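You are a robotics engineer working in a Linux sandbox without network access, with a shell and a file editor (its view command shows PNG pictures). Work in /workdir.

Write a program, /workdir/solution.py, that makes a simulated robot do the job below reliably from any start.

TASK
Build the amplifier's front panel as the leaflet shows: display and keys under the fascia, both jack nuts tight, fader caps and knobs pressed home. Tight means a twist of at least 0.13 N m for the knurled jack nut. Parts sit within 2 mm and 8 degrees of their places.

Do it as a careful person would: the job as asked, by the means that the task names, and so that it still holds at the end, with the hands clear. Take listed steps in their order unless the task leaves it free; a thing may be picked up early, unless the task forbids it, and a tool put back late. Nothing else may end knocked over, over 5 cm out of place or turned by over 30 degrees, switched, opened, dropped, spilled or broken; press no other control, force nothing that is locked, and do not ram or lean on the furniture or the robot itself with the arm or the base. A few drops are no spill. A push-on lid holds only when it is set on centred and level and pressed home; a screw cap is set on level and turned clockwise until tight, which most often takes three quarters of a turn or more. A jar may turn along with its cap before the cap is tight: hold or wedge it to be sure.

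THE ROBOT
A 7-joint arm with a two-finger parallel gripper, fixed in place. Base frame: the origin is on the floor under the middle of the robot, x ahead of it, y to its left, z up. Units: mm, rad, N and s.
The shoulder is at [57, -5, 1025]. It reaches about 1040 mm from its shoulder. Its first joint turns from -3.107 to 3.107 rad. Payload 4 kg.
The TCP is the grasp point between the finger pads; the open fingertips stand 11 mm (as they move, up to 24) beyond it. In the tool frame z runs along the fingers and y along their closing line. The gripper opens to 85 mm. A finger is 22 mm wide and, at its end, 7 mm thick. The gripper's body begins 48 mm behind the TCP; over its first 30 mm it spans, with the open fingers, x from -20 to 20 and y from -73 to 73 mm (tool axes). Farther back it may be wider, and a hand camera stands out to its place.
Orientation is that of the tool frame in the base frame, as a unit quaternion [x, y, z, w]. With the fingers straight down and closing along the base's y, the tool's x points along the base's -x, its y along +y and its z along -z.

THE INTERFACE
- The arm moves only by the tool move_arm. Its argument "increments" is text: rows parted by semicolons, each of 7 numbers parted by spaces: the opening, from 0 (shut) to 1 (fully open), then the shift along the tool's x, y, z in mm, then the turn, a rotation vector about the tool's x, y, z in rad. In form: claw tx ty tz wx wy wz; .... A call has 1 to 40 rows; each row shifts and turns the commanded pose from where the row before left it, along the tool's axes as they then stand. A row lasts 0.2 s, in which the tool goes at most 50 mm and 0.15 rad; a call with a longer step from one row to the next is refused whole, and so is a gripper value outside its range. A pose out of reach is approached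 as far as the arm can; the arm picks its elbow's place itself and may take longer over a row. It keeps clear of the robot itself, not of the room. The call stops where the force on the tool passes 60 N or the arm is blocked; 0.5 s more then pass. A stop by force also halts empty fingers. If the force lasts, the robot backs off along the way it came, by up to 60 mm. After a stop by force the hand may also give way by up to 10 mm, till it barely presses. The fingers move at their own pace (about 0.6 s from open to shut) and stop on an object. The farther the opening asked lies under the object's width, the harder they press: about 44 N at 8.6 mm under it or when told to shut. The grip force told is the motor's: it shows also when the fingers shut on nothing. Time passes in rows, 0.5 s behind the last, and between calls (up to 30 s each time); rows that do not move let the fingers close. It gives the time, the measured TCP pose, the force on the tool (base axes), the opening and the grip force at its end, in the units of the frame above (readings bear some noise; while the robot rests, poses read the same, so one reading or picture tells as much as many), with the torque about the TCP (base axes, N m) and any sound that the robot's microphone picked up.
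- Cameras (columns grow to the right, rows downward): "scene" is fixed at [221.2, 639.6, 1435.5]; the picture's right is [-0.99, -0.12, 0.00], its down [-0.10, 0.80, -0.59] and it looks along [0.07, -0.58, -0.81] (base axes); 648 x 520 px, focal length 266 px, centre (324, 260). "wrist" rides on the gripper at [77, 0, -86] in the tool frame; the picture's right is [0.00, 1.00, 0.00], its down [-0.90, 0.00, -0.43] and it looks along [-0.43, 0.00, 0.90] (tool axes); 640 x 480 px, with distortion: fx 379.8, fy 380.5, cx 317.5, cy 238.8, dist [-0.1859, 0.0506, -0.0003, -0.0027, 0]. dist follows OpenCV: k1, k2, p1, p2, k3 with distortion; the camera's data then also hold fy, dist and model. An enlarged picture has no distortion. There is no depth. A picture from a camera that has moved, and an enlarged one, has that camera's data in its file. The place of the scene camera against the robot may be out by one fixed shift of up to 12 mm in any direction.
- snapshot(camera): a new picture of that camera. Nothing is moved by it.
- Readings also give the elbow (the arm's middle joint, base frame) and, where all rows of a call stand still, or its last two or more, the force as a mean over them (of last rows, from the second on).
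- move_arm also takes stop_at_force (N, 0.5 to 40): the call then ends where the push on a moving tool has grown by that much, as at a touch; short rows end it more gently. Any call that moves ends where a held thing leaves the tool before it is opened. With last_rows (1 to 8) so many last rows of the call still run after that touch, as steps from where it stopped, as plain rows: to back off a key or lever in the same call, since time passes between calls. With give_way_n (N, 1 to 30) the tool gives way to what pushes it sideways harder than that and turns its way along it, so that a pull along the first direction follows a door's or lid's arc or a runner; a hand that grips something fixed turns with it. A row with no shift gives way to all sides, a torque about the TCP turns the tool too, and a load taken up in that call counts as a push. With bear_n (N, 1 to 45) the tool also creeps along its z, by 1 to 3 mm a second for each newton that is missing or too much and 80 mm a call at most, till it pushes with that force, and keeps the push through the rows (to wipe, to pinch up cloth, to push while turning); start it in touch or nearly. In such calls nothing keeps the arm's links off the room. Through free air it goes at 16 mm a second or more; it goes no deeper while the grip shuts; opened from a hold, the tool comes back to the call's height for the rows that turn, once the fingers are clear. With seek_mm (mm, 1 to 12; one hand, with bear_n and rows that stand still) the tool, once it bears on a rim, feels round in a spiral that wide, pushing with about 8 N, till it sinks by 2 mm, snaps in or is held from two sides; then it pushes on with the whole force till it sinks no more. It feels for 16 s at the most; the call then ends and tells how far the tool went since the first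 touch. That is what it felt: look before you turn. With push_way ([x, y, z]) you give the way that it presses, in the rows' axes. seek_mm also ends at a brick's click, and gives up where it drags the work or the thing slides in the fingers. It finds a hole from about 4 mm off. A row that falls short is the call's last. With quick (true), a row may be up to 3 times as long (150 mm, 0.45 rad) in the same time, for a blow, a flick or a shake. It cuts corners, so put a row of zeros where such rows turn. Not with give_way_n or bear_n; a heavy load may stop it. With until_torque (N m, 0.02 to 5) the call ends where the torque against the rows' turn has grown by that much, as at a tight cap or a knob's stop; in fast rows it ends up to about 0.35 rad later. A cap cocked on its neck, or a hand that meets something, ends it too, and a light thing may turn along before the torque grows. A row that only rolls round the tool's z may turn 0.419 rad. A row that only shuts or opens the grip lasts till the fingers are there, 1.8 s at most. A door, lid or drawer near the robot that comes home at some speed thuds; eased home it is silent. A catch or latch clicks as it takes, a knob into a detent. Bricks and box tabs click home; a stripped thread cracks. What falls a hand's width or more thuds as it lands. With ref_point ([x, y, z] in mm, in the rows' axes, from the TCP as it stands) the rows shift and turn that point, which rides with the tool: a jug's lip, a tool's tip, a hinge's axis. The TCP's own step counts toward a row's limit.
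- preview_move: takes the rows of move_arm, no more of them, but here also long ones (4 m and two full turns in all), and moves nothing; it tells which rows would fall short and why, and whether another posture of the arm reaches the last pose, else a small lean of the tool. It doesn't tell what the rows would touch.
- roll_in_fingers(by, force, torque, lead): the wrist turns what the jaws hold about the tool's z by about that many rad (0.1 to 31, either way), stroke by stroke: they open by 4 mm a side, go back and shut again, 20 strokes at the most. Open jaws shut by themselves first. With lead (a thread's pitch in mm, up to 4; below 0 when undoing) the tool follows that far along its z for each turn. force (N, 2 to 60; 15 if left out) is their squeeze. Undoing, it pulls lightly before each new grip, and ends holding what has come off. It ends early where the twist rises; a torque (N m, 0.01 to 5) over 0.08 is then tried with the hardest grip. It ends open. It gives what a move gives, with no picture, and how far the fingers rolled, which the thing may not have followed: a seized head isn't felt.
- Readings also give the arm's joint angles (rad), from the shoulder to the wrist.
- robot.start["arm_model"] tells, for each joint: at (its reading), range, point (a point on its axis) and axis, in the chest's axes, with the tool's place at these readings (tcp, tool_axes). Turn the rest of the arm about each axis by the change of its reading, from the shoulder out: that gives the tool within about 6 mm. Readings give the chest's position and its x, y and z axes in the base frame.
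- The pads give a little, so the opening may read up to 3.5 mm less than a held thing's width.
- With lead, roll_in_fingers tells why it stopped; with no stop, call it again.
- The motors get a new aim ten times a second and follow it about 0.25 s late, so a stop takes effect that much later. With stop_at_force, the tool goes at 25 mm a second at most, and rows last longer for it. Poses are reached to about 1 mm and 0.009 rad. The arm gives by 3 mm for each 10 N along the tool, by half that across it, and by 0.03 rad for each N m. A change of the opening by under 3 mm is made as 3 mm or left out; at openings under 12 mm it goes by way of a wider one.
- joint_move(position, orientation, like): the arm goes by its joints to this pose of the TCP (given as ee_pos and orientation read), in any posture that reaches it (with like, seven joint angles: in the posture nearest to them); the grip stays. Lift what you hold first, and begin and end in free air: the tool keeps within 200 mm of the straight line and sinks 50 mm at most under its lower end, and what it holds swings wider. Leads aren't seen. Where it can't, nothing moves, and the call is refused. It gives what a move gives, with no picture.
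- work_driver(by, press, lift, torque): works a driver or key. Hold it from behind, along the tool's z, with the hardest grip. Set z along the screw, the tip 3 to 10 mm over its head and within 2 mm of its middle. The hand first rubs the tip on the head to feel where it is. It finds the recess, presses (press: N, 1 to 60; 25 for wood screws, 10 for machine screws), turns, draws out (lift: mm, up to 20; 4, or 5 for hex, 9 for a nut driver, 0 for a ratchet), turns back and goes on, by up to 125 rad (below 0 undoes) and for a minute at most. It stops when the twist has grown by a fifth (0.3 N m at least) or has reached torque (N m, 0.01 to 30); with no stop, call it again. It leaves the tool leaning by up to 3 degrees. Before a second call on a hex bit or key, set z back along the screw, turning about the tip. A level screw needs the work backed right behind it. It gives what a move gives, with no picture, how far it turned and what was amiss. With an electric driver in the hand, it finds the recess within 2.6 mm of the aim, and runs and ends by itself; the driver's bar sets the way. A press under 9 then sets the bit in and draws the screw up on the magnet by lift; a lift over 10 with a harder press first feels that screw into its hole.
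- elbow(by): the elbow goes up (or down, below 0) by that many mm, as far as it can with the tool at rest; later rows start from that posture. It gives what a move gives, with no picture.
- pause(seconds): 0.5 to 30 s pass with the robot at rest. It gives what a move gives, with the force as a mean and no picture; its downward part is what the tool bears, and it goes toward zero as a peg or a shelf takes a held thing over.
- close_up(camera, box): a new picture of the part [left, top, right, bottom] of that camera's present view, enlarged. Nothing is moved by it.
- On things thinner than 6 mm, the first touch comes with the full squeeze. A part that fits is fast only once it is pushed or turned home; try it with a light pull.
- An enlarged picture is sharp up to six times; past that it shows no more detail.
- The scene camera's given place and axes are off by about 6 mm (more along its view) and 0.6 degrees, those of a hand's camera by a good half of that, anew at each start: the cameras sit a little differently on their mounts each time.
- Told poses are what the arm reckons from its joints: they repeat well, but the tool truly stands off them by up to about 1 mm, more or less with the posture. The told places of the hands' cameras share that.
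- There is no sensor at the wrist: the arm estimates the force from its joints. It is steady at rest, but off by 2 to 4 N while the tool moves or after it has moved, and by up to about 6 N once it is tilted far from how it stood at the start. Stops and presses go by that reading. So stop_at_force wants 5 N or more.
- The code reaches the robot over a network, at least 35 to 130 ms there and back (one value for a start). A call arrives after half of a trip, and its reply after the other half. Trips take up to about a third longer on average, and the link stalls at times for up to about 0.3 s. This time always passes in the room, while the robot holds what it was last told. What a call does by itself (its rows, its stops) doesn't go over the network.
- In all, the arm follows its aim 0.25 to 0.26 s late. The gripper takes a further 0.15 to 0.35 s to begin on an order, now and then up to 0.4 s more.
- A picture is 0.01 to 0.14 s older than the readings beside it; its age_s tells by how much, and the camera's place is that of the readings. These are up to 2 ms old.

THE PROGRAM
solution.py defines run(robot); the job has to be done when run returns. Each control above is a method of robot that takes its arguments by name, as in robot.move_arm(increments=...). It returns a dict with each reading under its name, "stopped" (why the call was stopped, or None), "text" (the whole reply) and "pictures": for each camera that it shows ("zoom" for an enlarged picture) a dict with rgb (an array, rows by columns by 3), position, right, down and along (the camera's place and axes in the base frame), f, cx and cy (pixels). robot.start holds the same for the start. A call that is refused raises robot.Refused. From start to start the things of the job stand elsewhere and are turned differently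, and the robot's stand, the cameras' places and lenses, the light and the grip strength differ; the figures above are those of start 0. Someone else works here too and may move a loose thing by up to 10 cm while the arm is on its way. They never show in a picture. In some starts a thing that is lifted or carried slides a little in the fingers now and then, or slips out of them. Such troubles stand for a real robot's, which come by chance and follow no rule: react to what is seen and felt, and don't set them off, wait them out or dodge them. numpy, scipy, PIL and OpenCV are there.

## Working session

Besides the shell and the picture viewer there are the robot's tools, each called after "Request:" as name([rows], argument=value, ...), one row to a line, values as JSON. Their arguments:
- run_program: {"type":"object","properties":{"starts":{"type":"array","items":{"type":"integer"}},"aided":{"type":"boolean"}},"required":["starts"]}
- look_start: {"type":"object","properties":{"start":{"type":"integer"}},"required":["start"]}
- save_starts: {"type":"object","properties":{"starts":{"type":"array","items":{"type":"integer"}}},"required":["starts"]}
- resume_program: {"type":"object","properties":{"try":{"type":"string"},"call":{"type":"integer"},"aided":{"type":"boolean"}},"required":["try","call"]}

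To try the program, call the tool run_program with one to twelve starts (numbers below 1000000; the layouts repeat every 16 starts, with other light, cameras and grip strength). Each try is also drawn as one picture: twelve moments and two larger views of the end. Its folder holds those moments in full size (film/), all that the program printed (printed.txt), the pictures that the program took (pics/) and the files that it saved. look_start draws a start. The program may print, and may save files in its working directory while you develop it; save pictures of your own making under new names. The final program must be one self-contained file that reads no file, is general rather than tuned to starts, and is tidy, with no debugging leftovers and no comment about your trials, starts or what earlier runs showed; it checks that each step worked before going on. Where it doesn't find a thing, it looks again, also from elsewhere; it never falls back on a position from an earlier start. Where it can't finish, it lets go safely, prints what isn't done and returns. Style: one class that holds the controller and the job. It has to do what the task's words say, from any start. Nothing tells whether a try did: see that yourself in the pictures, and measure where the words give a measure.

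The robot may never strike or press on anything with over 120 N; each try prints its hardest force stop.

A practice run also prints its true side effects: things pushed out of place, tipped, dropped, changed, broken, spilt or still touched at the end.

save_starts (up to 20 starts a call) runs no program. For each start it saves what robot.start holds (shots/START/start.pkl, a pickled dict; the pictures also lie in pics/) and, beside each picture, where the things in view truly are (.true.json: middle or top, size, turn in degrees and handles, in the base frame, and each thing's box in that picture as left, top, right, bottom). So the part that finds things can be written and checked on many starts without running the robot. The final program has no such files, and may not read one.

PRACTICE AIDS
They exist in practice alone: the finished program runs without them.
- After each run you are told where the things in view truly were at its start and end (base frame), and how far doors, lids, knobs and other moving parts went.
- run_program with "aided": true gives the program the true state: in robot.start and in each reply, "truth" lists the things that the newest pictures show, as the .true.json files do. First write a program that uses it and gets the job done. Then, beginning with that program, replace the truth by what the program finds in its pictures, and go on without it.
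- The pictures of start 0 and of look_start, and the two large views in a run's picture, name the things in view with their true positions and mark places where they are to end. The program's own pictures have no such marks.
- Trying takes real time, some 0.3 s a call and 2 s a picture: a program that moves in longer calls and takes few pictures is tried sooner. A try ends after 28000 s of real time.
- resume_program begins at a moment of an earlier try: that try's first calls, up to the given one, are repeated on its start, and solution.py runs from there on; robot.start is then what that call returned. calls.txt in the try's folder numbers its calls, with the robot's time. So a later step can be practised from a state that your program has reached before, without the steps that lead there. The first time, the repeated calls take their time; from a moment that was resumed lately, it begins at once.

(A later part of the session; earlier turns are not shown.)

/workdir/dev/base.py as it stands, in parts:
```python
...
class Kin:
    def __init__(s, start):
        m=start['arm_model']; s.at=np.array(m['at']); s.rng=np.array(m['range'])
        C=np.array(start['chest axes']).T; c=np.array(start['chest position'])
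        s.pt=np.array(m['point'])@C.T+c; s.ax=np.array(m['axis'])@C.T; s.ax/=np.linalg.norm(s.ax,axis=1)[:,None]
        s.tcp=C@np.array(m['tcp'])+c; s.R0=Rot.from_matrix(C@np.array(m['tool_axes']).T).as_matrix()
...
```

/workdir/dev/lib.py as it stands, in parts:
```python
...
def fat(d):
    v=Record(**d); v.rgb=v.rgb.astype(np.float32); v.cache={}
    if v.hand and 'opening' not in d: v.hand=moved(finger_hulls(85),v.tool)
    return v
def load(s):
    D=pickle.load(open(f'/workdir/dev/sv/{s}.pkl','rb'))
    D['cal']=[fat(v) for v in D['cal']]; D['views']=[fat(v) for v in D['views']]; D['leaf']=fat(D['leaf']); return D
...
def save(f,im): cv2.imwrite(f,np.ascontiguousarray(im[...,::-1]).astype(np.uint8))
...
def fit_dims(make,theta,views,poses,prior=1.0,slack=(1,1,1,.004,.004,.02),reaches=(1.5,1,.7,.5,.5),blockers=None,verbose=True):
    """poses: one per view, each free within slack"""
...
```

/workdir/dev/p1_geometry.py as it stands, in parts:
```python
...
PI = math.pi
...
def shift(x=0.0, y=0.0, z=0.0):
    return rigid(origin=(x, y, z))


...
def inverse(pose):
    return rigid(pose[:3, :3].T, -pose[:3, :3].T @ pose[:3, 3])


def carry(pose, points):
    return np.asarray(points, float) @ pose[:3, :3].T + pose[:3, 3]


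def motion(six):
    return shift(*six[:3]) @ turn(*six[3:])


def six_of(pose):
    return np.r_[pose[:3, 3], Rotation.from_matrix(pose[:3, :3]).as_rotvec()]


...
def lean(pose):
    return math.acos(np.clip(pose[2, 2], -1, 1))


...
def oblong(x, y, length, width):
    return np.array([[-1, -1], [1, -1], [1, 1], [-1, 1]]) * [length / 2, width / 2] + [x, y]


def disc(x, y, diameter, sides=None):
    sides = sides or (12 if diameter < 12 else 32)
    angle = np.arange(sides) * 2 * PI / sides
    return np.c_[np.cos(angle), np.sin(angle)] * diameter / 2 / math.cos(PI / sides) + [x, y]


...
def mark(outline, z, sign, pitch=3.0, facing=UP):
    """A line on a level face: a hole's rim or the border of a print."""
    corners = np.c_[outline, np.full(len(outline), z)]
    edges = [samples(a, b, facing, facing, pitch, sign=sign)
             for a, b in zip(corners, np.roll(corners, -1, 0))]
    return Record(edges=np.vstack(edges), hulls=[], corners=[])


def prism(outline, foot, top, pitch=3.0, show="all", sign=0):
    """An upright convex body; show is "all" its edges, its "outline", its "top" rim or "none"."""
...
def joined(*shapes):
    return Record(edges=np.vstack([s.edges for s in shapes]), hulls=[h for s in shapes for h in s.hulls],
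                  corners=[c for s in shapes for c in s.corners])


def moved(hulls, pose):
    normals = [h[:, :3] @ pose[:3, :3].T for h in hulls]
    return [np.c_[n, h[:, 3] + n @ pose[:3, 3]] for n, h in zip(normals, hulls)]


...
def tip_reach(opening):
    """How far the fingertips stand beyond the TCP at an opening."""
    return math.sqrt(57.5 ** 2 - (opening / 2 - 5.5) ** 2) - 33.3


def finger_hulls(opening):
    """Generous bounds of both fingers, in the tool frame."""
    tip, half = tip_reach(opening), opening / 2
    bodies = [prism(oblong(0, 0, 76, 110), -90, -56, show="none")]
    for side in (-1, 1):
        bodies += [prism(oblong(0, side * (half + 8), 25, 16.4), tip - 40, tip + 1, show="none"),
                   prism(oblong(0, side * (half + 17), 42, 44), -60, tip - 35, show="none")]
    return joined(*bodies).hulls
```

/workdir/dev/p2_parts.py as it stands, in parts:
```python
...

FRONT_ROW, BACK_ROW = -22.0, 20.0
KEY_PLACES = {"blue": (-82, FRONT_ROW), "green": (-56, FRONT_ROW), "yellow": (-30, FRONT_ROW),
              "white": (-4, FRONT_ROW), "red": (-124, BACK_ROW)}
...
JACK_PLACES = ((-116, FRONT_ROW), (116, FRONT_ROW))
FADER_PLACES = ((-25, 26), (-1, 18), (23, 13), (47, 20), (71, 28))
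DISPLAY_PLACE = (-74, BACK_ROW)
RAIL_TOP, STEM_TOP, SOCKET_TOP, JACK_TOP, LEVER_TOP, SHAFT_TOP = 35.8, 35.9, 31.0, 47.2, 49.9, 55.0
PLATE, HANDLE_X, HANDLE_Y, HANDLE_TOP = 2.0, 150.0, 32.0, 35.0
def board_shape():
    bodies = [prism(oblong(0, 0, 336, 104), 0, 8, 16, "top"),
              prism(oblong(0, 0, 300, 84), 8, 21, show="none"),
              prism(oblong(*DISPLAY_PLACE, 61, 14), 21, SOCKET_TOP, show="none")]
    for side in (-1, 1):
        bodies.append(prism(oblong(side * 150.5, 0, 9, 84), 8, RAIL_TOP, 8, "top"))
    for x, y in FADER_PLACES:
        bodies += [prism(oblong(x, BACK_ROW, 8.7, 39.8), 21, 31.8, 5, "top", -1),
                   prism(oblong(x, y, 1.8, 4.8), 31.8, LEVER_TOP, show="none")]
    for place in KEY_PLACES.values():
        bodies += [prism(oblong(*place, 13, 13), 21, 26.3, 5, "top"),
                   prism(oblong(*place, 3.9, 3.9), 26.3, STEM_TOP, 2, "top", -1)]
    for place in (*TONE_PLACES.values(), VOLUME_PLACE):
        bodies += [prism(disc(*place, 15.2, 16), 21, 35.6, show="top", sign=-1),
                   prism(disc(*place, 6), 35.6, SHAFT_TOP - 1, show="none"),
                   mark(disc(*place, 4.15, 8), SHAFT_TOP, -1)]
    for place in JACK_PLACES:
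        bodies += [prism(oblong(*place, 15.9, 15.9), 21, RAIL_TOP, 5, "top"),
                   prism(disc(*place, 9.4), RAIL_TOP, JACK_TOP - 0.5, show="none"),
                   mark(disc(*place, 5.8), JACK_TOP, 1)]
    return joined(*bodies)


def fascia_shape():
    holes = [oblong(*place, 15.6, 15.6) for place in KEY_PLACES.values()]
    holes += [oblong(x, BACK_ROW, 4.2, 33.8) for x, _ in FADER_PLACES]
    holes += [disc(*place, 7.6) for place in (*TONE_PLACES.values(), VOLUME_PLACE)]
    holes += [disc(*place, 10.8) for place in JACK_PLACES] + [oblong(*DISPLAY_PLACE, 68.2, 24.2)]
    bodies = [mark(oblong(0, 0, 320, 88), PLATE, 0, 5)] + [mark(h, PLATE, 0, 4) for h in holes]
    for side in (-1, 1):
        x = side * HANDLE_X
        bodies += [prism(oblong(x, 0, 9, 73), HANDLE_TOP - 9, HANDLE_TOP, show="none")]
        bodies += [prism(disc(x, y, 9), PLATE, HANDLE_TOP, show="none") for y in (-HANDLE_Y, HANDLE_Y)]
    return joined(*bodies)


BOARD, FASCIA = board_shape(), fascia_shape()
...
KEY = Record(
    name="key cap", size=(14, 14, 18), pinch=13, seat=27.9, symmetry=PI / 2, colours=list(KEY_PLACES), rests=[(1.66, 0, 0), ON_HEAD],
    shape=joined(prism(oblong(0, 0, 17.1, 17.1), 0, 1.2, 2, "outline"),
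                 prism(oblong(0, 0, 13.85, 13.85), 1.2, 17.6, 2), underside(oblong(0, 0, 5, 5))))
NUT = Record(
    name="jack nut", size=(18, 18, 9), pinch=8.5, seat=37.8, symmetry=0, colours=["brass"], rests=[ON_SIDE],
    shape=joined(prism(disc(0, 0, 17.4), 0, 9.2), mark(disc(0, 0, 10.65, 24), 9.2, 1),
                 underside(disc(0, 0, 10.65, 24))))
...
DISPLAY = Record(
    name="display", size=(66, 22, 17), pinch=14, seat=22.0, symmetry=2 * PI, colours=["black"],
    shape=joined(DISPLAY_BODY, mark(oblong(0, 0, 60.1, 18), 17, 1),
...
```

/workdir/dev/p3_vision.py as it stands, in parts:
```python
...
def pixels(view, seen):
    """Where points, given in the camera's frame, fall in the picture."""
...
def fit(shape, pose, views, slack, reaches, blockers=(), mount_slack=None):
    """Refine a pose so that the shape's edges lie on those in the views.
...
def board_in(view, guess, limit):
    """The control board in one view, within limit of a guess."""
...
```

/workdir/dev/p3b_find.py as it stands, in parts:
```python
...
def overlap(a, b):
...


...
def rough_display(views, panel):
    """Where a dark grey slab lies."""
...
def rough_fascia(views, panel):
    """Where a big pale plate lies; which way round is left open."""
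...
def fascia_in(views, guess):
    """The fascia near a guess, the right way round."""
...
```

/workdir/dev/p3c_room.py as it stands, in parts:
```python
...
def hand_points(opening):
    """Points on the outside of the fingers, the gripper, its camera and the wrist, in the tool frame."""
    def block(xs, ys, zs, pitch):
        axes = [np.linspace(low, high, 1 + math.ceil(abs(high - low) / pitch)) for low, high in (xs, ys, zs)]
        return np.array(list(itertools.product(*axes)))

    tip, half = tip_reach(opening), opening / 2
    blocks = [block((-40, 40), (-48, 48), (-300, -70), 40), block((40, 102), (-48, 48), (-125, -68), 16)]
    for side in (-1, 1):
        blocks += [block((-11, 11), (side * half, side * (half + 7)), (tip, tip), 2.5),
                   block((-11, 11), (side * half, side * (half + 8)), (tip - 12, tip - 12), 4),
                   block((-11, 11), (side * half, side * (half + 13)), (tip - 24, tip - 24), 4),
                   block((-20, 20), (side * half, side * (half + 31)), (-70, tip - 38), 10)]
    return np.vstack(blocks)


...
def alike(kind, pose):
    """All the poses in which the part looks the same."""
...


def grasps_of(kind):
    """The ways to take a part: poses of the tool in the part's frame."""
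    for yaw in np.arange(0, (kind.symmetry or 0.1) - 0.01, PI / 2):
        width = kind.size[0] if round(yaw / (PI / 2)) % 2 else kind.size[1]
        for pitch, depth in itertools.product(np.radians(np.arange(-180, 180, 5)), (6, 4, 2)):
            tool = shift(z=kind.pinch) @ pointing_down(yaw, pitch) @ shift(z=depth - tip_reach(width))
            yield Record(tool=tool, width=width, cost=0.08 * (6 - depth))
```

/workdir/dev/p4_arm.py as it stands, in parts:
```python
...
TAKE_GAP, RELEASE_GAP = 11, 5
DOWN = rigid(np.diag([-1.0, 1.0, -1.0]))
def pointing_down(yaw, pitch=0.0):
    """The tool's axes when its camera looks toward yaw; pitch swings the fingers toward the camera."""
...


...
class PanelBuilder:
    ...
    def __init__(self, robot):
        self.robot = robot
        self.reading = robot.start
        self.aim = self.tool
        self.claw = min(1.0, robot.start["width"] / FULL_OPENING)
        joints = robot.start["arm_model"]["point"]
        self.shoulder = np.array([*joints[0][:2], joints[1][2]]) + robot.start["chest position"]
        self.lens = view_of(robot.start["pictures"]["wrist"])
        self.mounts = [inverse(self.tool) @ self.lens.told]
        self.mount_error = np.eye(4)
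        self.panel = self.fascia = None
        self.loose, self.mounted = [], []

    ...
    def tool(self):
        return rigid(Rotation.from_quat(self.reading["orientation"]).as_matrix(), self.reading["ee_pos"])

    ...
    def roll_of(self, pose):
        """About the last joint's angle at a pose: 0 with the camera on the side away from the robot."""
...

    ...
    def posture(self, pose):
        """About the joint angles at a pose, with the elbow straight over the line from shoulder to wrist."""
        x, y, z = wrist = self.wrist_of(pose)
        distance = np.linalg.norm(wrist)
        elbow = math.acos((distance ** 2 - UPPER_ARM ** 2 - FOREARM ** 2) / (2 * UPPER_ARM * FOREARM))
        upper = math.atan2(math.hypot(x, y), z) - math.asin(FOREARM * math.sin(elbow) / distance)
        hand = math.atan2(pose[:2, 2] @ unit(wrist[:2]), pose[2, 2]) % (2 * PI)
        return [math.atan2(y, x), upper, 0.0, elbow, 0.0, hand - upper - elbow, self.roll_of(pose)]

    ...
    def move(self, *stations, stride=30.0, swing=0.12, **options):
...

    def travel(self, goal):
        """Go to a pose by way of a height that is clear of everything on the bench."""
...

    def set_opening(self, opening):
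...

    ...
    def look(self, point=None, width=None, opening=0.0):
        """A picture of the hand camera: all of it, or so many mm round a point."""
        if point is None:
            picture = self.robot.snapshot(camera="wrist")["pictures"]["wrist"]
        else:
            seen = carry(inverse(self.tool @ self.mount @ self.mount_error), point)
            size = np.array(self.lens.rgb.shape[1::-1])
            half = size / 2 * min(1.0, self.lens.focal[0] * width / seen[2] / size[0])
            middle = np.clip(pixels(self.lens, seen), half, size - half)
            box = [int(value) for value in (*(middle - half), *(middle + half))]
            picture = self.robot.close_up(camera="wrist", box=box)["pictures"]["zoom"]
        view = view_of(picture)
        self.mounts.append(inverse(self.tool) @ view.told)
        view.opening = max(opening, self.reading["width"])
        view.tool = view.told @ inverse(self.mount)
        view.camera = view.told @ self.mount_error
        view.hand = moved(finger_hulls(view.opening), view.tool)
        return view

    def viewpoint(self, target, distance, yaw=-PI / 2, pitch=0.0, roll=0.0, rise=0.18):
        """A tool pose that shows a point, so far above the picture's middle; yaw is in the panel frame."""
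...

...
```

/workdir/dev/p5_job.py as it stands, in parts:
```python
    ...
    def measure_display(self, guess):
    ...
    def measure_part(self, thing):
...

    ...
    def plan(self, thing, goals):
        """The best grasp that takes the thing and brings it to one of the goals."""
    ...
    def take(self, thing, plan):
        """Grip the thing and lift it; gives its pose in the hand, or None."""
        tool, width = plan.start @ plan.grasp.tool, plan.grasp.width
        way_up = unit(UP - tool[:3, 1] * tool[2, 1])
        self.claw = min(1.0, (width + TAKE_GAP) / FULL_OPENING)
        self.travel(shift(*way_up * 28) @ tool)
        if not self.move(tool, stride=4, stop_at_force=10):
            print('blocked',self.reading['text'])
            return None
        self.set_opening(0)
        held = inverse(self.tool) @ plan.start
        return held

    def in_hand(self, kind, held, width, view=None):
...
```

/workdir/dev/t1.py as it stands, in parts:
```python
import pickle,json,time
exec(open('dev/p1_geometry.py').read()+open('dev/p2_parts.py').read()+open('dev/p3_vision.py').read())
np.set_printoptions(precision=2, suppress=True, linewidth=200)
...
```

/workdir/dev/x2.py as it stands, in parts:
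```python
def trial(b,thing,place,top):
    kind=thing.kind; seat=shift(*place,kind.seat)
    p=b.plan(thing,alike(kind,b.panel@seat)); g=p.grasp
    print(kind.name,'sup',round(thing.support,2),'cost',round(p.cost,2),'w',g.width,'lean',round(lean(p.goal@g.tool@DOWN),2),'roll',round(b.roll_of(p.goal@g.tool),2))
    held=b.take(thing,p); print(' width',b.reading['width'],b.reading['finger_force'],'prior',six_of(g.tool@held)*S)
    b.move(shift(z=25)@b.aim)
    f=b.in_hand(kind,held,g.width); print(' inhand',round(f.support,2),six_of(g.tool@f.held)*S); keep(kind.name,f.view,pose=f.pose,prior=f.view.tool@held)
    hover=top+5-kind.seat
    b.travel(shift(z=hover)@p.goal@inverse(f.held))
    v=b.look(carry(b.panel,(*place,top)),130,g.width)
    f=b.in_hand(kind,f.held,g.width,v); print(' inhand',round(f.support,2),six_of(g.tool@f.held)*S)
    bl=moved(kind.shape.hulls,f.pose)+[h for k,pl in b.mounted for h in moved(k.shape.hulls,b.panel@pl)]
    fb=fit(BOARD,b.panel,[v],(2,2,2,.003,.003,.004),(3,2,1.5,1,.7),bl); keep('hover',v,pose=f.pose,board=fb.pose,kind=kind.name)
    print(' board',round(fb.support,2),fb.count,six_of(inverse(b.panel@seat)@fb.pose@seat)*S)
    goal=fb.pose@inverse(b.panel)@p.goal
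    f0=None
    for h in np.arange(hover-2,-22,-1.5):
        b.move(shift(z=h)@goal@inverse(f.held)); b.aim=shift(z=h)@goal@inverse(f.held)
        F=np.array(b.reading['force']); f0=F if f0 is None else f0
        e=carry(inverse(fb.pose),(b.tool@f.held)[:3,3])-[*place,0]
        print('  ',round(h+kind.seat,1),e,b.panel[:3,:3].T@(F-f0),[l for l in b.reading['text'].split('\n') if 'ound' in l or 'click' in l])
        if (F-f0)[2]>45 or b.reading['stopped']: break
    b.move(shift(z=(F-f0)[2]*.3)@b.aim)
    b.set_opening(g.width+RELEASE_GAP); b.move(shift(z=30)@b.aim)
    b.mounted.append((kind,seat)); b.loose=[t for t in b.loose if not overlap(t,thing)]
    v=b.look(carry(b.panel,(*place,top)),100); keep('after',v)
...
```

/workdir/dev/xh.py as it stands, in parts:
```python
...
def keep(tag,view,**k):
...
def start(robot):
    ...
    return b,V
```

View /tmp/a.png

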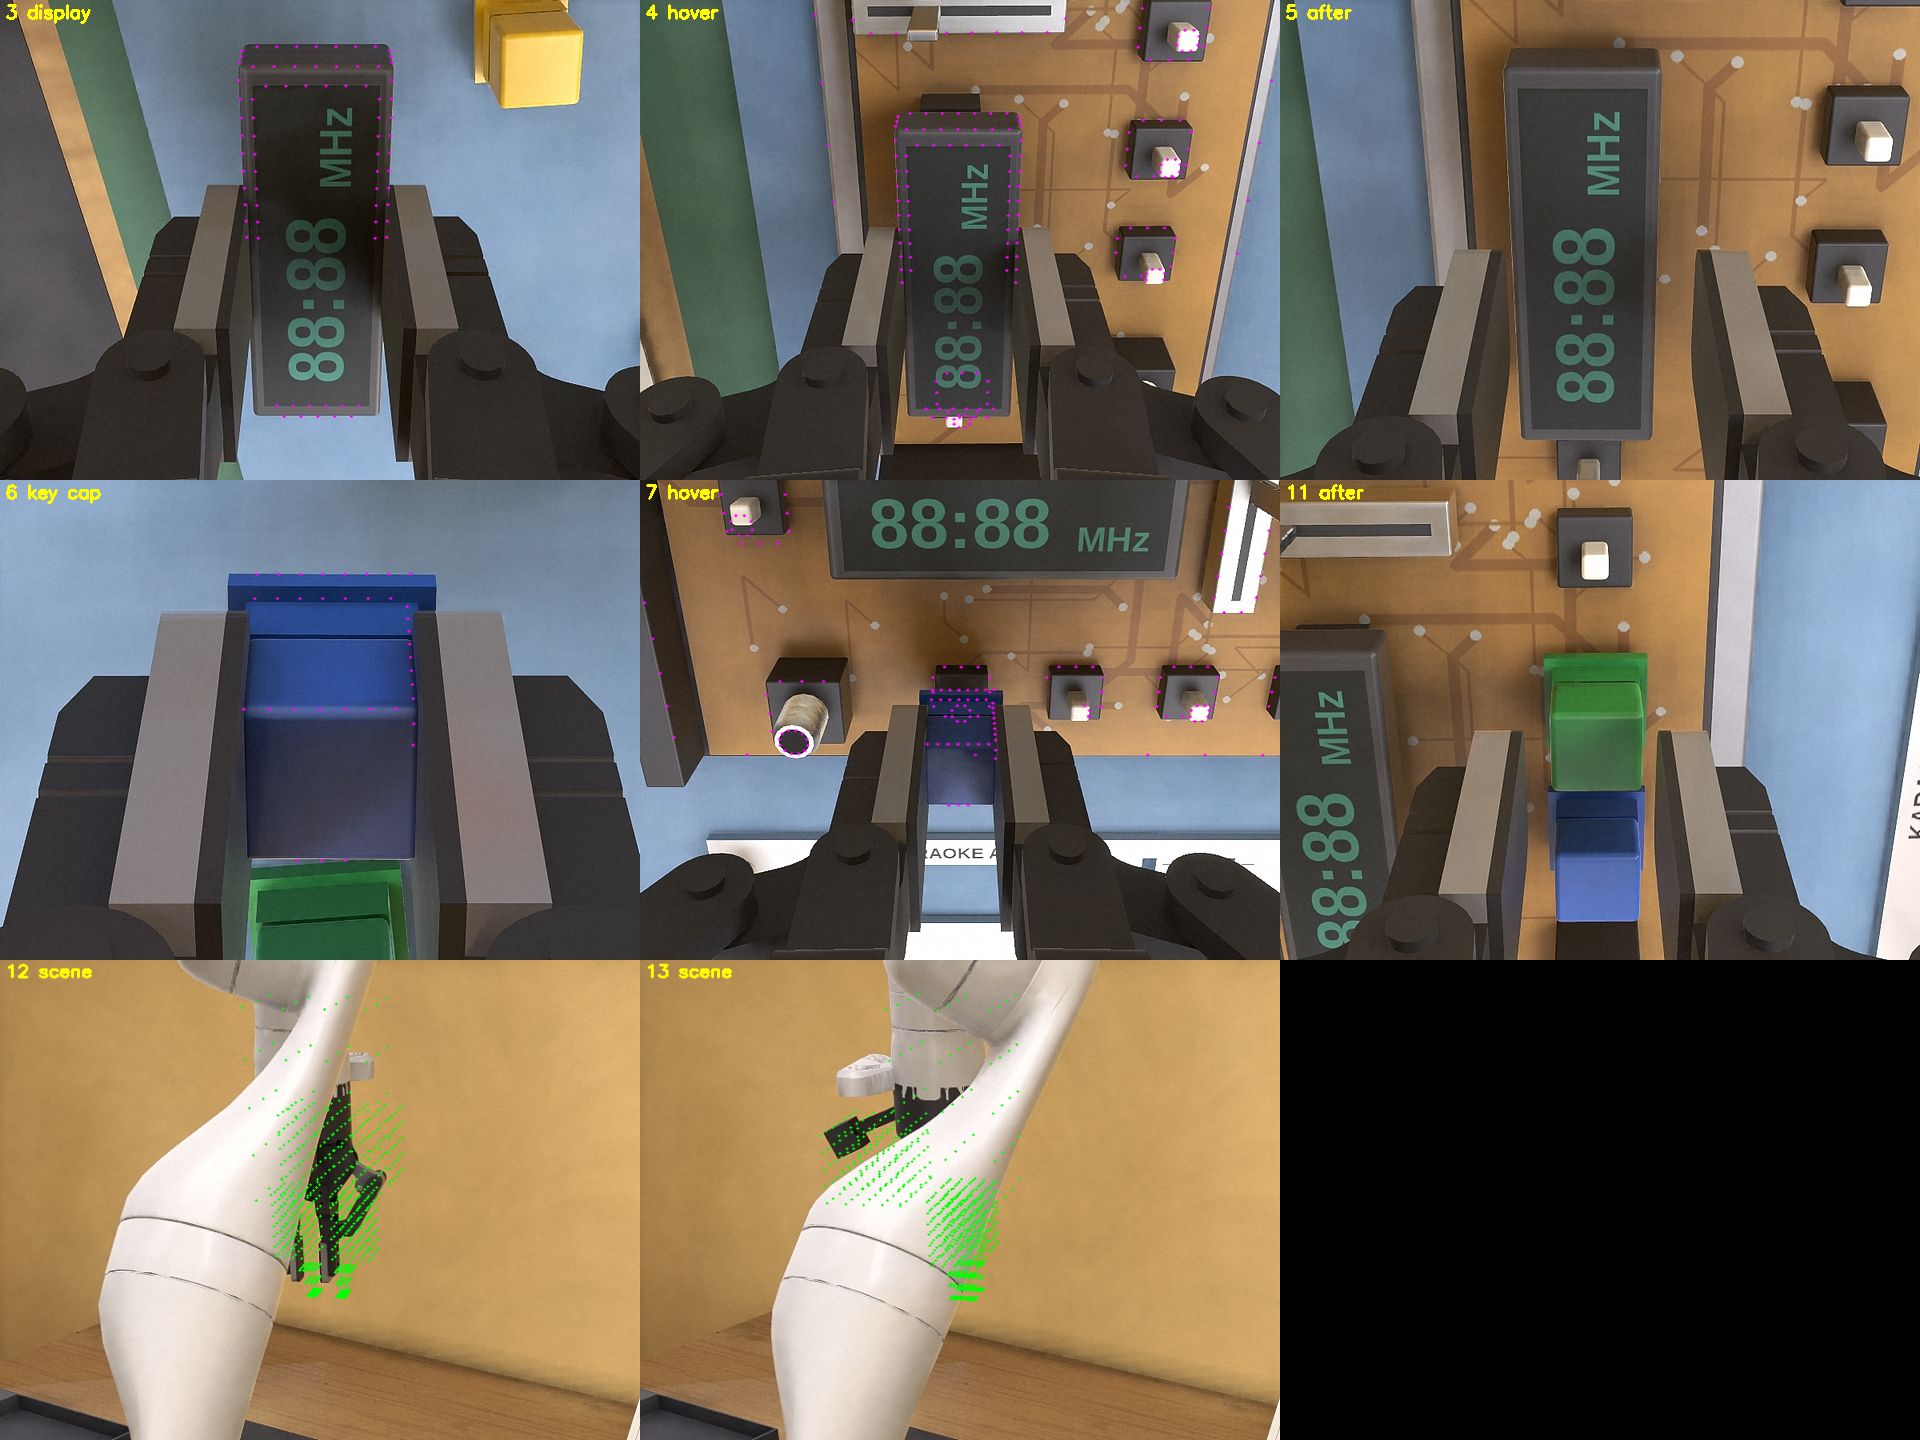

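```bash
cd /workdir; cat > dev/t13.py <<'E'
exec(open('/workdir/dev/lib.py').read())
# board dims
V=[];Pp=[]
for s in (21,16,22,9):
    D=load(s)
    for v in D['cal']:
        f=board_in(v,D['panel'],6); V.append(v); Pp.append(f.pose)
mk=lambda t:joined(prism(oblong(t[0],t[1],t[2],t[3]),21,t[4],3,'top'),mark(disc(t[0]-t[5],t[1],t[6]),t[4],1,1),mark(disc(t[0]+t[5],t[1],t[6]),t[4],1,1))
fit_dims(mk,[-74,22,61,14,33.5,25,3.4],V,Pp,prior=2,slack=(0,0,0,0,0,0),reaches=(2,1.5,1,1,.8))
V=[];Pp=[]
for s in (21,16,22,9,23,20):
    D=load(s); F=fascia_in(D['views'],rough_fascia(D['views'],D['panel'])).pose
    for v in D['views'][2:4]:
        f=fit(FASCIA,F,[v],(2,2,2,.005,.005,.005),(2,1.5,1)); V.append(v); Pp.append(f.pose)
fit_dims(lambda t:mark(oblong(*t),2,0,3),[-74,21.5,68,24],V,Pp,prior=2,slack=(0,0,0,0,0,0),reaches=(2.5,1.5,1,1,.8))
fit_dims(lambda t:mark(oblong(*t),2,0,3),[-124,20,15.6,15.6],V,Pp,prior=2,slack=(0,0,0,0,0,0),reaches=(2.5,1.5,1,1,.8))
fit_dims(lambda t:joined(*[mark(oblong(x,t[0],t[1],t[2]),2,0,3) for x,_ in FADER_PLACES]),[20,4.2,33.8],V,Pp,prior=2,slack=(0,0,0,0,0,0),reaches=(1.5,1,1,.8))
fit_dims(lambda t:mark(disc(*t),2,0,3),[112,19,7.6],V,Pp,prior=2,slack=(0,0,0,0,0,0),reaches=(1.5,1,1,.8))
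v=V[0]; D=load(21); v=D['views'][0]
a=cv2.resize(v.rgb[280:440,80:240],None,fx=5,fy=5,interpolation=cv2.INTER_CUBIC)
L=pickle.load(open('/workdir/runs/010_start21/data.pkl','rb')); w=fat(L[6]['view'])
b=cv2.resize(w.rgb[80:480,0:400],None,fx=2,fy=2,interpolation=cv2.INTER_CUBIC)
save('/tmp/a.png',255*(np.hstack([a,b]).clip(0,255)/255)**.6)
E
python dev/t13.py
```

```text
[-74.29  21.78  60.34  12.38  32.61  24.98   3.73] median miss 0.12845514170744718
[-74.04  21.93  68.14  24.68] median miss 0.09048561704114172
[-123.99   21.95   15.42   15.6 ] median miss 0.07043639607088542
[19.98  4.04 33.75] median miss 0.0972759559174594
[111.99  18.99   7.35] median miss 0.041576505571166225
```

View /tmp/a.png

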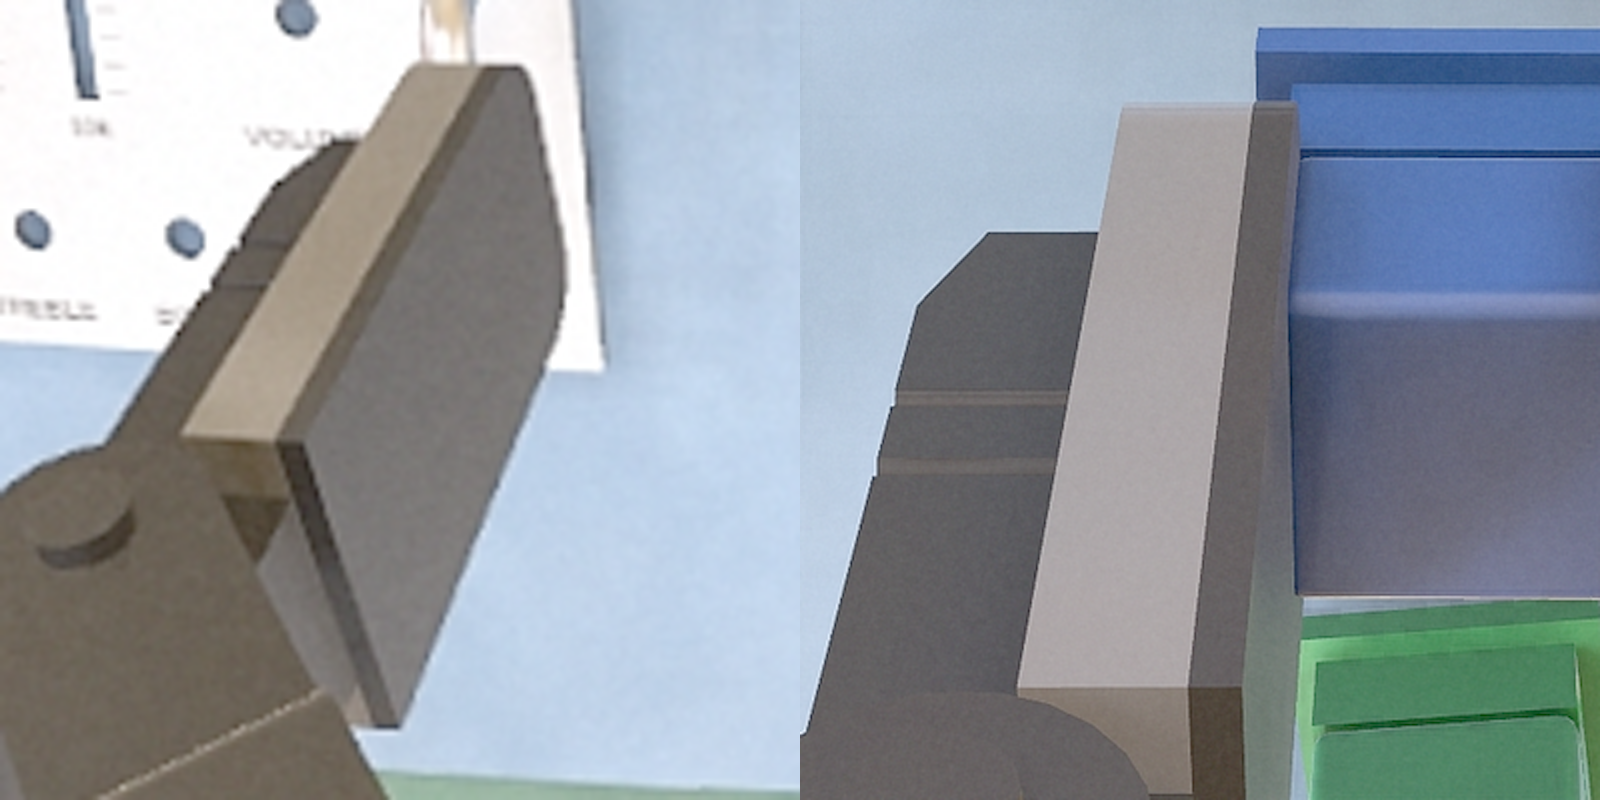

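```bash
cd /workdir; cat > dev/t14.py <<'E'
exec(open('/workdir/dev/lib.py').read())
D=load(21); v=D['views'][0]
L=pickle.load(open('/workdir/runs/010_start21/data.pkl','rb')); w=fat(L[6]['view'])
o=dict(A=(146,308.2),B=(135,317.2),tip=(162.6,293.2),topout=(116.6,367.2),topin=(140.4,368.6),pin=(94,378))
c=dict(A=(94,196.5),B=(59,232.5),tip=(161,131),topout=(109,423.5),topin=(221,423.5))
cam=inverse(w.tool)@w.camera; print(six_of(cam))
for k in c:
    def r(x):
        p=np.array([x[0],-7+x[1],tip_reach(14)+x[2]]); q=np.array([x[0],-42.5+x[1],tip_reach(85)+x[2]])
        return np.r_[(pixels(w,carry(inverse(cam),p))-c[k])/3,pixels(v,carry(inverse(cam),q))-np.array(o[k])+.4]
    s=least_squares(r,[5,0,0]); print(k,s.x,s.fun)
    for X in (11,7.5,6.5):
        s=least_squares(lambda y:r([X,*y]),[0,0]); print('    ',X,s.x,s.fun)
E
python dev/t14.py
```

```text
[ 76.88   0.73 -91.55  -0.35  -0.34   1.54]
A [  8.65 -10.4   -8.36] [-0.06 -0.32  0.08  0.45]
     11 [ -9.43 -11.66] [ 1.77 -1.33 -2.7   0.49]
     7.5 [-10.87  -6.74] [-0.92  0.14  1.38  0.42]
     6.5 [-11.29  -5.33] [-1.65  0.51  2.48  0.39]
B [  8.26 -12.4  -12.59] [-0.05 -0.23  0.06  0.32]
     11 [-11.21 -16.25] [ 2.14 -1.44 -3.29  0.39]
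     7.5 [-12.73 -11.56] [-0.63  0.08  0.95  0.3 ]
     6.5 [-13.17 -10.21] [-1.37  0.47  2.09  0.26]
tip [11.98 -5.61 -4.55] [-0.02 -0.12  0.03  0.17]
     11 [-5.97 -3.06] [-0.78  0.29  1.16  0.16]
     7.5 [-7.26  2.29] [-3.36  1.62  4.96  0.09]
     6.5 [-7.62  3.83] [-4.05  1.96  5.99  0.06]
topout [ 12.07  -5.51 -37.94] [-0.11 -0.47  0.13  0.68]
     11 [ -5.9  -36.81] [-1.18  0.13  1.79  0.6 ]
     7.5 [ -7.17 -33.11] [-4.45  1.9   6.86  0.29]
     6.5 [ -7.53 -32.05] [-5.33  2.35  8.22  0.19]
topin [ 12.38   0.97 -38.29] [-0.15 -0.61  0.17  0.87]
     11 [  0.59 -36.85] [-1.56  0.18  2.29  0.76]
     7.5 [ -0.37 -33.16] [-4.9   1.99  7.31  0.44]
     6.5 [ -0.64 -32.1 ] [-5.8   2.45  8.66  0.33]
```

```bash
cd /workdir; python - <<'E'
s=open('dev/p2_parts.py').read()
s=s.replace("FRONT_ROW, BACK_ROW = -22.0, 20.0","FRONT_ROW, BACK_ROW, FADER_ROW = -22.0, 22.0, 20.0")
s=s.replace("prism(oblong(x, BACK_ROW, 8.7, 39.8)","prism(oblong(x, FADER_ROW, 8.7, 39.8)").replace("oblong(x, BACK_ROW, 4.2, 33.8)","oblong(x, FADER_ROW, 4.05, 33.8)")
s=s.replace("35.8, 35.9, 31.0, 47.2","35.8, 35.9, 33.6, 47.2").replace("prism(oblong(*DISPLAY_PLACE, 61, 14)","prism(oblong(*DISPLAY_PLACE, 60, 12)")
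s=s.replace("68.2, 24.2","68.1, 24.6").replace("disc(*place, 7.6)","disc(*place, 7.4)")
s=s.replace("seat=27.9","seat=28.8").replace("seat=22.0","seat=24.9")
open('dev/p2_parts.py','w').write(s)
s=open('dev/p1_geometry.py').read()
i=s.index('def finger_hulls')
s=s[:i]+'''def finger_hulls(opening, margin):
    """Bounds of the pads, the fingers behind them, their links and the palm, in the tool frame."""
    tip, half = tip_reach(opening), opening / 2
    blocks = [(38, -55, 55, -90, -56)]
    for side in (-1, 1):
        blocks += [(11.5, side * (half + 0.3), side * (half + 7), tip - 38, tip),
                   (8.5, side * (half + 6), side * (half + 14), tip - 38, tip - 5),
                   (20, side * (half + 2), side * (half + 39), -60, tip - 36)]
    return [prism(oblong(0, (a + b) / 2, 2 * (x + margin), abs(b - a) + 2 * margin), foot - margin, top + margin,
                  show="none").hulls[0] for x, a, b, foot, top in blocks]
'''
open('dev/p1_geometry.py','w').write(s)
s=open('dev/p4_arm.py').read()
s=s.replace("finger_hulls(view.opening)","finger_hulls(view.opening, 0.0 if opening else 2.0)")
s=s.replace('''        joints = robot.start''','''        joints = robot.start''')
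open('dev/p4_arm.py','w').write(s)
s=open('dev/lib.py').read().replace("finger_hulls(85)","finger_hulls(85,2)")
open('dev/lib.py','w').write(s)
s=open('dev/p3c_room.py').read()
s=s.replace('''        blocks += [block((-11, 11), (side * half, side * (half + 7)), (tip, tip), 2.5),
                   block((-11, 11), (side * half, side * (half + 8)), (tip - 12, tip - 12), 4),
                   block((-11, 11), (side * half, side * (half + 13)), (tip - 24, tip - 24), 4),
                   block((-20, 20), (side * half, side * (half + 31)), (-70, tip - 38), 10)]''','''        blocks += [block((-8, 8), (side * half, side * (half + 6.5)), (tip, tip), 2.5),
                   block((-11, 11), (side * half, side * (half + 6.5)), (tip - 2.5, tip - 2.5), 2.5),
                   block((-8, 8), (side * (half + 7), side * (half + 11)), (tip - 6, tip - 6), 2.5),
                   block((-8, 8), (side * (half + 13), side * (half + 13)), (tip - 30, tip - 10), 3),
                   block((-15, 15), (side * (half + 5), side * (half + 19)), (tip - 33, tip - 33), 4),
                   block((-20, 20), (side * half, side * (half + 33)), (-70, tip - 43), 8)]''')
s=s.replace("(6, 4, 2))","(6, 4, 2, 0))")
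open('dev/p3c_room.py','w').write(s)
s=open('dev/p5_job.py').read()
s=s.replace('''        held = inverse(self.tool) @ plan.start
        return held
''','''        drift = six_of(plan.grasp.tool @ inverse(plan.grasp.tool) @ inverse(tool) @ self.tool) * [1, 0, 1, 0, 1, 0]
        return inverse(plan.grasp.tool @ motion(drift))
''').replace("plan.grasp.tool @ inverse(plan.grasp.tool) @ inverse(tool)","inverse(tool)")
open('dev/p5_job.py','w').write(s)
E
cat > dev/x3.py <<'E'
def sounds(b): return [l for l in b.reading['text'].split('\n') if l.split(':')[0] not in ('clock','ee_pos','orientation','force','torque','width','finger_force','joint angles','elbow','chest position','chest axes') and not l.startswith('joints allow')]
def bring(b,thing,place,top):
    kind=thing.kind; seat=shift(*place,kind.seat)
    p=b.plan(thing,alike(kind,b.panel@seat)); g=p.grasp
    print(kind.name,'sup',round(thing.support,2),'cost',round(p.cost,2),'w',g.width,'lean',round(lean(p.goal@g.tool@DOWN),2),'roll',round(b.roll_of(p.goal@g.tool),2))
    held=b.take(thing,p)
    b.move(shift(z=25)@b.aim)
    hover=top+5-kind.seat
    b.travel(shift(z=hover)@p.goal@inverse(held))
    f=b.in_hand(kind,held,g.width); print(' w',b.reading['width'],'inhand',round(f.support,2),six_of(inverse(f.held)@held)*S); keep(kind.name,f.view,pose=f.pose,prior=f.view.tool@held)
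    v=b.look(carry(b.panel,(*place,top)),160,g.width)
    bl=moved(kind.shape.hulls,f.pose)+[h for k,pl in b.mounted for h in moved(k.shape.hulls,b.panel@pl)]
    if b.covered:
        ff=fit(FASCIA,b.fascia,[v],(2,2,2,.003,.003,.004),(3,2,1.5,1,.7),bl); fb=Record(pose=ff.pose@inverse(b.fascia)@b.panel,support=ff.support,count=ff.count); keep('hover',v,pose=f.pose,fascia=ff.pose,kind=kind.name)
    else:
        fb=fit(BOARD,b.panel,[v],(2,2,2,.003,.003,.004),(3,2,1.5,1,.7),bl); keep('hover',v,pose=f.pose,board=fb.pose,kind=kind.name)
    print(' board',round(fb.support,2),fb.count,six_of(inverse(b.panel@seat)@fb.pose@seat)*S)
    b.loose=[t for t in b.loose if not overlap(t,thing)]
    return fb.pose,fb.pose@inverse(b.panel)@p.goal,f.held,g,hover,seat
def trial(b,thing,place,top,fmax=45):
    board,goal,held,g,hover,seat=bring(b,thing,place,top); kind=thing.kind
    f0=None; side=np.zeros(3); h=hover-2; out=[]
    while h>-35:
        T=shift(*side)@shift(z=h)@goal@inverse(held); b.move(T,stride=2); b.aim=T
        F=np.array(b.reading['force']); f0=F if f0 is None else f0; F=F-f0
        e=carry(inverse(board),(b.tool@held)[:3,3])-[*place,0]; Fp=b.panel[:3,:3].T@F
        out.append('%.0f:%.1f,%.1f,%.1f F%.0f,%.0f,%.0f'%(h+kind.seat,*e,*Fp)+''.join(sounds(b)))
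        if F[2]>fmax or b.reading['stopped']: break
        if F[2]>8: side[:2]+=F[:2]/8
        h-=2 if F[2]<12 else 4
    print('  ',' | '.join(out),'side',side)
    b.move(b.tool); print('   relaxed',b.panel[:3,:3].T@(b.reading['force']-f0))
    b.set_opening(g.width+RELEASE_GAP); b.move(shift(z=30)@b.aim)
    b.mounted.append((kind,seat))
def best(b,kind,c): return b.measure_part(max((t for t in b.loose if t.kind is kind and t.colour==c),key=lambda t:t.merit))
def fascia(b):
    G=shift(-150,-26,8)@pointing_down(-PI/2)@shift(z=-tip_reach(8))
    seat=shift(z=RAIL_TOP)
    b.claw=.3; b.travel(shift(z=45)@b.panel@seat@G); v=b.look()
    fb=fit(BOARD,b.panel,[v],(2,2,2,.003,.003,.004),(3,2,1.5,1,.7),[h for k,pl in b.mounted for h in moved(k.shape.hulls,b.panel@pl)]); keep('board',v,board=fb.pose)
    print('board',round(fb.support,2),fb.count,six_of(inverse(b.panel)@fb.pose)*S)
    b.travel(shift(z=50)@b.fascia@G); v=b.look(); ff=fit(FASCIA,b.fascia,[v],(2,2,2,.003,.003,.004),(3,2,1.5,1,.7)); keep('fascia',v,fascia=ff.pose)
    print('fascia',round(ff.support,2),ff.count,six_of(inverse(b.fascia)@ff.pose)*S)
    print(b.move(ff.pose@G,stride=4,stop_at_force=10)); b.set_opening(0); print(b.reading['width'],b.reading['force'],b.reading['torque'])
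    b.move(shift(z=90)@b.aim,stride=12); print(b.reading['width'],b.reading['force'],b.reading['torque'])
    held=inverse(G)
    for k in range(2):
        v=b.look(opening=8); ff=fit(FASCIA,v.tool@held,[v],(2,2,2,.02,.02,.02),(4,3,2,1.5,1,.7)); keep('fascia',v,fascia=ff.pose)
        held=inverse(v.tool)@ff.pose; print('inhand',round(ff.support,2),ff.count,six_of(G@held)*S)
        b.move(shift(z=90 if k==0 else 26)@fb.pose@seat@inverse(held),stride=15)
    v=b.look(opening=8); keep('fascia',v,fascia=v.tool@held,board=fb.pose)
    f0=None
    for h in (22,19,16,14,12,10,8,6,4,2,0,-2,-4):
        T=shift(z=h)@fb.pose@seat@inverse(held); b.move(T,stride=2); b.aim=T
        F=np.r_[b.reading['force'],b.reading['torque']]; f0=F if f0 is None else f0; F=F-f0
        Q=inverse(fb.pose@seat)@b.tool@held
        print('  ',h,carry(Q,(-100,0,0))-[-100,0,0],carry(Q,(100,0,0))-[100,0,0],b.panel[:3,:3].T@F[:3],b.panel[:3,:3].T@F[3:],*sounds(b))
        if F[2]>12: break
    b.move(b.tool); b.set_opening(20); b.move(shift(z=50)@b.aim)
    b.set_opening(85); V=[]
    for x in (-90,90):
        b.travel(b.viewpoint(carry(b.panel,(x,0,38)),190)); V.append(b.look())
    ff=fit(FASCIA,b.panel@seat,V,(2,2,3,.02,.02,.01),(4,3,2,1.5,1,.7)); print('placed',round(ff.support,2),six_of(inverse(b.panel)@ff.pose)*S)
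    for v in V: keep('fascia',v,fascia=ff.pose)
    b.fascia=ff.pose; b.covered=True
def nut(b,thing,place):
    board,goal,held,g,hover,seat=bring(b,thing,place,JACK_TOP)
    h=hover-2; f0=None
    def rep(tag):
        e=carry(inverse(board),(b.tool@held)[:3,3])-[*place,0]; F=np.r_[b.reading['force'],b.reading['torque']]-f0
        print('  ',tag,e,b.panel[:3,:3].T@F[:3],round(F[5],2),b.reading['width'],*sounds(b)); return F
    while h>-6:
        T=shift(z=h)@goal@inverse(held); b.move(T,stride=2); b.aim=T
        if f0 is None: f0=np.r_[b.reading['force'],b.reading['torque']]
        if rep(round(h+NUT.seat,1))[2]>6: break
        h-=2
    b.set_opening(26); rep('open'); v=b.look(carry(b.panel,(*place,45)),60); keep('nut',v)
    return board,goal,held,h
def run(robot):
    b,V=start(robot); b.covered=False
    d=b.measure_display(rough_display(V,b.panel))
    trial(b,d,DISPLAY_PLACE,SOCKET_TOP)
    for c in KEY_PLACES: trial(b,best(b,KEY,c),KEY_PLACES[c],STEM_TOP,9)
    fascia(b)
    nut(b,best(b,NUT,'brass'),JACK_PLACES[0])
    pickle.dump(dict(panel=b.panel,fascia=b.fascia,err=b.mount_error,mounts=b.mounts,aim=b.aim),open('state.pkl','wb'))
E
sh dev/mk.sh x3
```

```text
(no output)
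```

Request:
run_program(starts=[21], aided=true)

```text
start 21: the program ran to its end; ended at 285 s after 215 calls; force stops 0; side effects: none; picture: runs/011_start21/film.png
truly, at the start (base frame, mm): fascia plate middle [529.0, 132.0, 766.0], turned -51.0 degrees; display module middle [383.0, 434.0, 758.0], turned 31.0 degrees; key cap middle [448.0, 466.0, 758.0], turned -56.0 degrees; key cap middle [480.0, 428.0, 758.0], turned -51.0 degrees; key cap middle [512.0, 389.0, 758.0], turned -46.0 degrees; key cap middle [422.0, 412.0, 758.0], turned -56.0 degrees; key cap middle [453.0, 373.0, 758.0], turned -51.0 degrees; knurled jack nut middle [346.0, 370.0, 753.0], turned -51.0 degrees; knurled jack nut middle [380.0, 334.0, 753.0], turned 22.0 degrees; fader cap middle [386.0, 156.0, 756.0], turned -55.0 degrees; fader cap middle [421.0, 114.0, 756.0], turned -51.0 degrees; fader cap middle [456.0, 71.0, 756.0], turned -47.0 degrees; fader cap middle [491.0, 29.0, 756.0], turned -55.0 degrees; fader cap middle [519.0, 5.0, 756.0], turned 154.0 degrees; tone knob middle [730.0, 5.0, 758.0], turned -51.0 degrees; tone knob middle [756.0, -57.0, 758.0], turned -51.0 degrees
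truly, at the end (base frame, mm): fascia plate middle [631.0, 215.0, 802.0], turned -51.0 degrees; display module middle [600.0, 286.0, 783.0], turned -51.0 degrees; key cap middle [569.0, 325.0, 787.0], turned 129.0 degrees; key cap middle [561.0, 264.0, 787.0], turned -141.0 degrees; key cap middle [578.0, 244.0, 788.0], turned -51.0 degrees; key cap middle [594.0, 224.0, 787.0], turned -141.0 degrees; key cap middle [611.0, 204.0, 787.0], turned -141.0 degrees; knurled jack nut middle [540.0, 291.0, 798.0], turned -141.0 degrees; fader cap middle [386.0, 156.0, 756.0], turned -55.0 degrees; fader cap middle [421.0, 114.0, 756.0], turned -51.0 degrees; fader cap middle [456.0, 71.0, 756.0], turned -47.0 degrees; fader cap middle [491.0, 29.0, 756.0], turned -55.0 degrees; fader cap middle [519.0, 6.0, 756.0], turned 154.0 degrees; tone knob middle [730.0, 6.0, 758.0], turned -51.0 degrees; tone knob middle [756.0, -57.0, 758.0], turned -51.0 degrees; tone knob middle [678.0, -57.0, 758.0], turned -51.0 degrees
0.44 w 14 lean 0.0 roll -1.46
 w 14.0 inhand 0.66 [-0.55 -0.13 -0.16  2.41 -1.68  0.97]
 board 0.88 36 [-0.55 -0.71  0.38  0.31 -0.   -0.  ]
   39:0.1,1.2,39.9 F0,0,0 | 37:0.3,1.0,37.9 F-0,-1,-1 | 35:0.1,1.2,35.8 F-2,-2,-1 | 33:0.2,1.3,35.4 F-2,-2,-0 | 31:0.2,0.8,35.1 F-2,-3,3 | 29:-0.0,-0.3,30.3 F-0,-2,-1 | 27:0.1,-0.2,30.0 F-1,-5,3 | 25:0.1,-0.2,29.9 F-1,-6,6 | 23:0.1,-0.2,29.8 F-1,-6,7 | 21:0.3,-0.3,28.9 F-1,-9,12heard: snap side [0. 0. 0.]
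   relaxed [-1.35 -3.28 -1.3 ]
board 0.86 114 [-0.05 -1.29  0.19  0.27 -0.56 -0.82]
fascia 0.99 269 [ 0.88 -1.46  0.18  0.82  0.22 -2.67]
True
7.6 [-0.4, 1.0, 3.0] [-0.02, 0.24, -0.06]
7.6 [-0.3, 1.1, -2.2] [0.08, 0.3, -0.2]
inhand 1.0 186 [-0.31 -0.93 -2.01  7.51  3.92 -7.15]
inhand 1.0 186 [-0.31 -0.95 -2.19  8.32  5.93 -7.39]
   22 [-0.18  0.23 23.14] [-0.18  0.64 23.33] [0. 0. 0.] [0. 0. 0.]
   19 [-0.6   0.18 20.14] [-0.6   0.6  20.33] [-1.05  0.45 -0.1 ] [-0.07 -0.12  0.03]
   16 [-0.51 -0.02 16.94] [-0.51  0.39 17.13] [-1.42  0.63  1.2 ] [-0.12 -0.17 -0.03]
   14 [-0.78 -0.19 15.14] [-0.78  0.22 15.33] [0.16 0.52 1.2 ] [-0.16  0.01 -0.06]
   12 [ 0.16  0.33 13.14] [ 0.16  0.75 13.33] [-1.25  1.64  0.  ] [-0.33 -0.22 -0.05]
   10 [ 0.52 -0.34 10.94] [ 0.52  0.08 11.13] [-0.45  0.24  1.3 ] [-0.1  -0.05 -0.06]
   8 [ 0.52 -0.34  8.94] [0.52 0.08 9.13] [-0.27 -0.17  0.1 ] [-0.03 -0.01 -0.05]
   6 [ 0.08 -0.24  7.34] [0.08 0.17 7.53] [ 0.65 -1.42 -0.2 ] [ 0.14  0.08 -0.04]
   4 [ 0.03 -0.46  5.54] [ 0.03 -0.05  5.73] [-0.3  -0.53  0.  ] [ 0.03 -0.06 -0.04]
   2 [ 0.09 -0.39  3.14] [0.09 0.03 3.33] [0.09 0.44 0.7 ] [-0.11 -0.09  0.01]
   0 [-0.06 -0.06  1.62] [-0.06  0.36  1.95] [-1.66  0.17  0.7 ] [-0.08 -0.34  0.01]
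   -2 [-0.01  0.16  1.62] [-0.01  0.58  1.95] [-1.41 -2.07  5.4 ] [ 0.25 -0.41 -0.07]
   -4 [-0.1   0.36  1.62] [-0.11  0.78  1.95] [-1.89 -0.92  7.9 ] [-0.15 -0.35 -0.04]
placed 0.66 [ 0.04  0.19 37.27  0.33 -1.2   1.25]
jack nut sup 0.69 cost 0.31 w 18 lean 0.0 roll -1.18
 w 17.6 inhand 0.68 [-0.41  0.19 -0.14 -0.69 -0.27  0.  ]
 board 0.98 90 [-0.21 -0.12  0.51  0.04  0.18 -0.12]
   50.2 [-0.08 -0.13 51.83] [0. 0. 0.] 0.0 17.6
   48.2 [-0.43 -0.09 49.63] [ 1.67 -1.6  -0.4 ] -0.04 17.6
   46.2 [-0.36  0.08 47.33] [ 0.33 -0.39  1.8 ] -0.03 17.6
   44.2 [-0.11 -0.25 44.73] [ 1.52  1.73 -1.  ] -0.05 17.6
   42.2 [-0.11 -0.25 44.73] [1.33 0.86 2.5 ] -0.06 17.6
   40.2 [-0.11 -0.25 44.73] [ 1.16 -0.16  6.1 ] -0.06 17.6
   open [-0.03 -0.31 44.63] [1.33 1.5  0.6 ] -0.07 26.4 mean force: [2.11, 2.57, 0.54]
```

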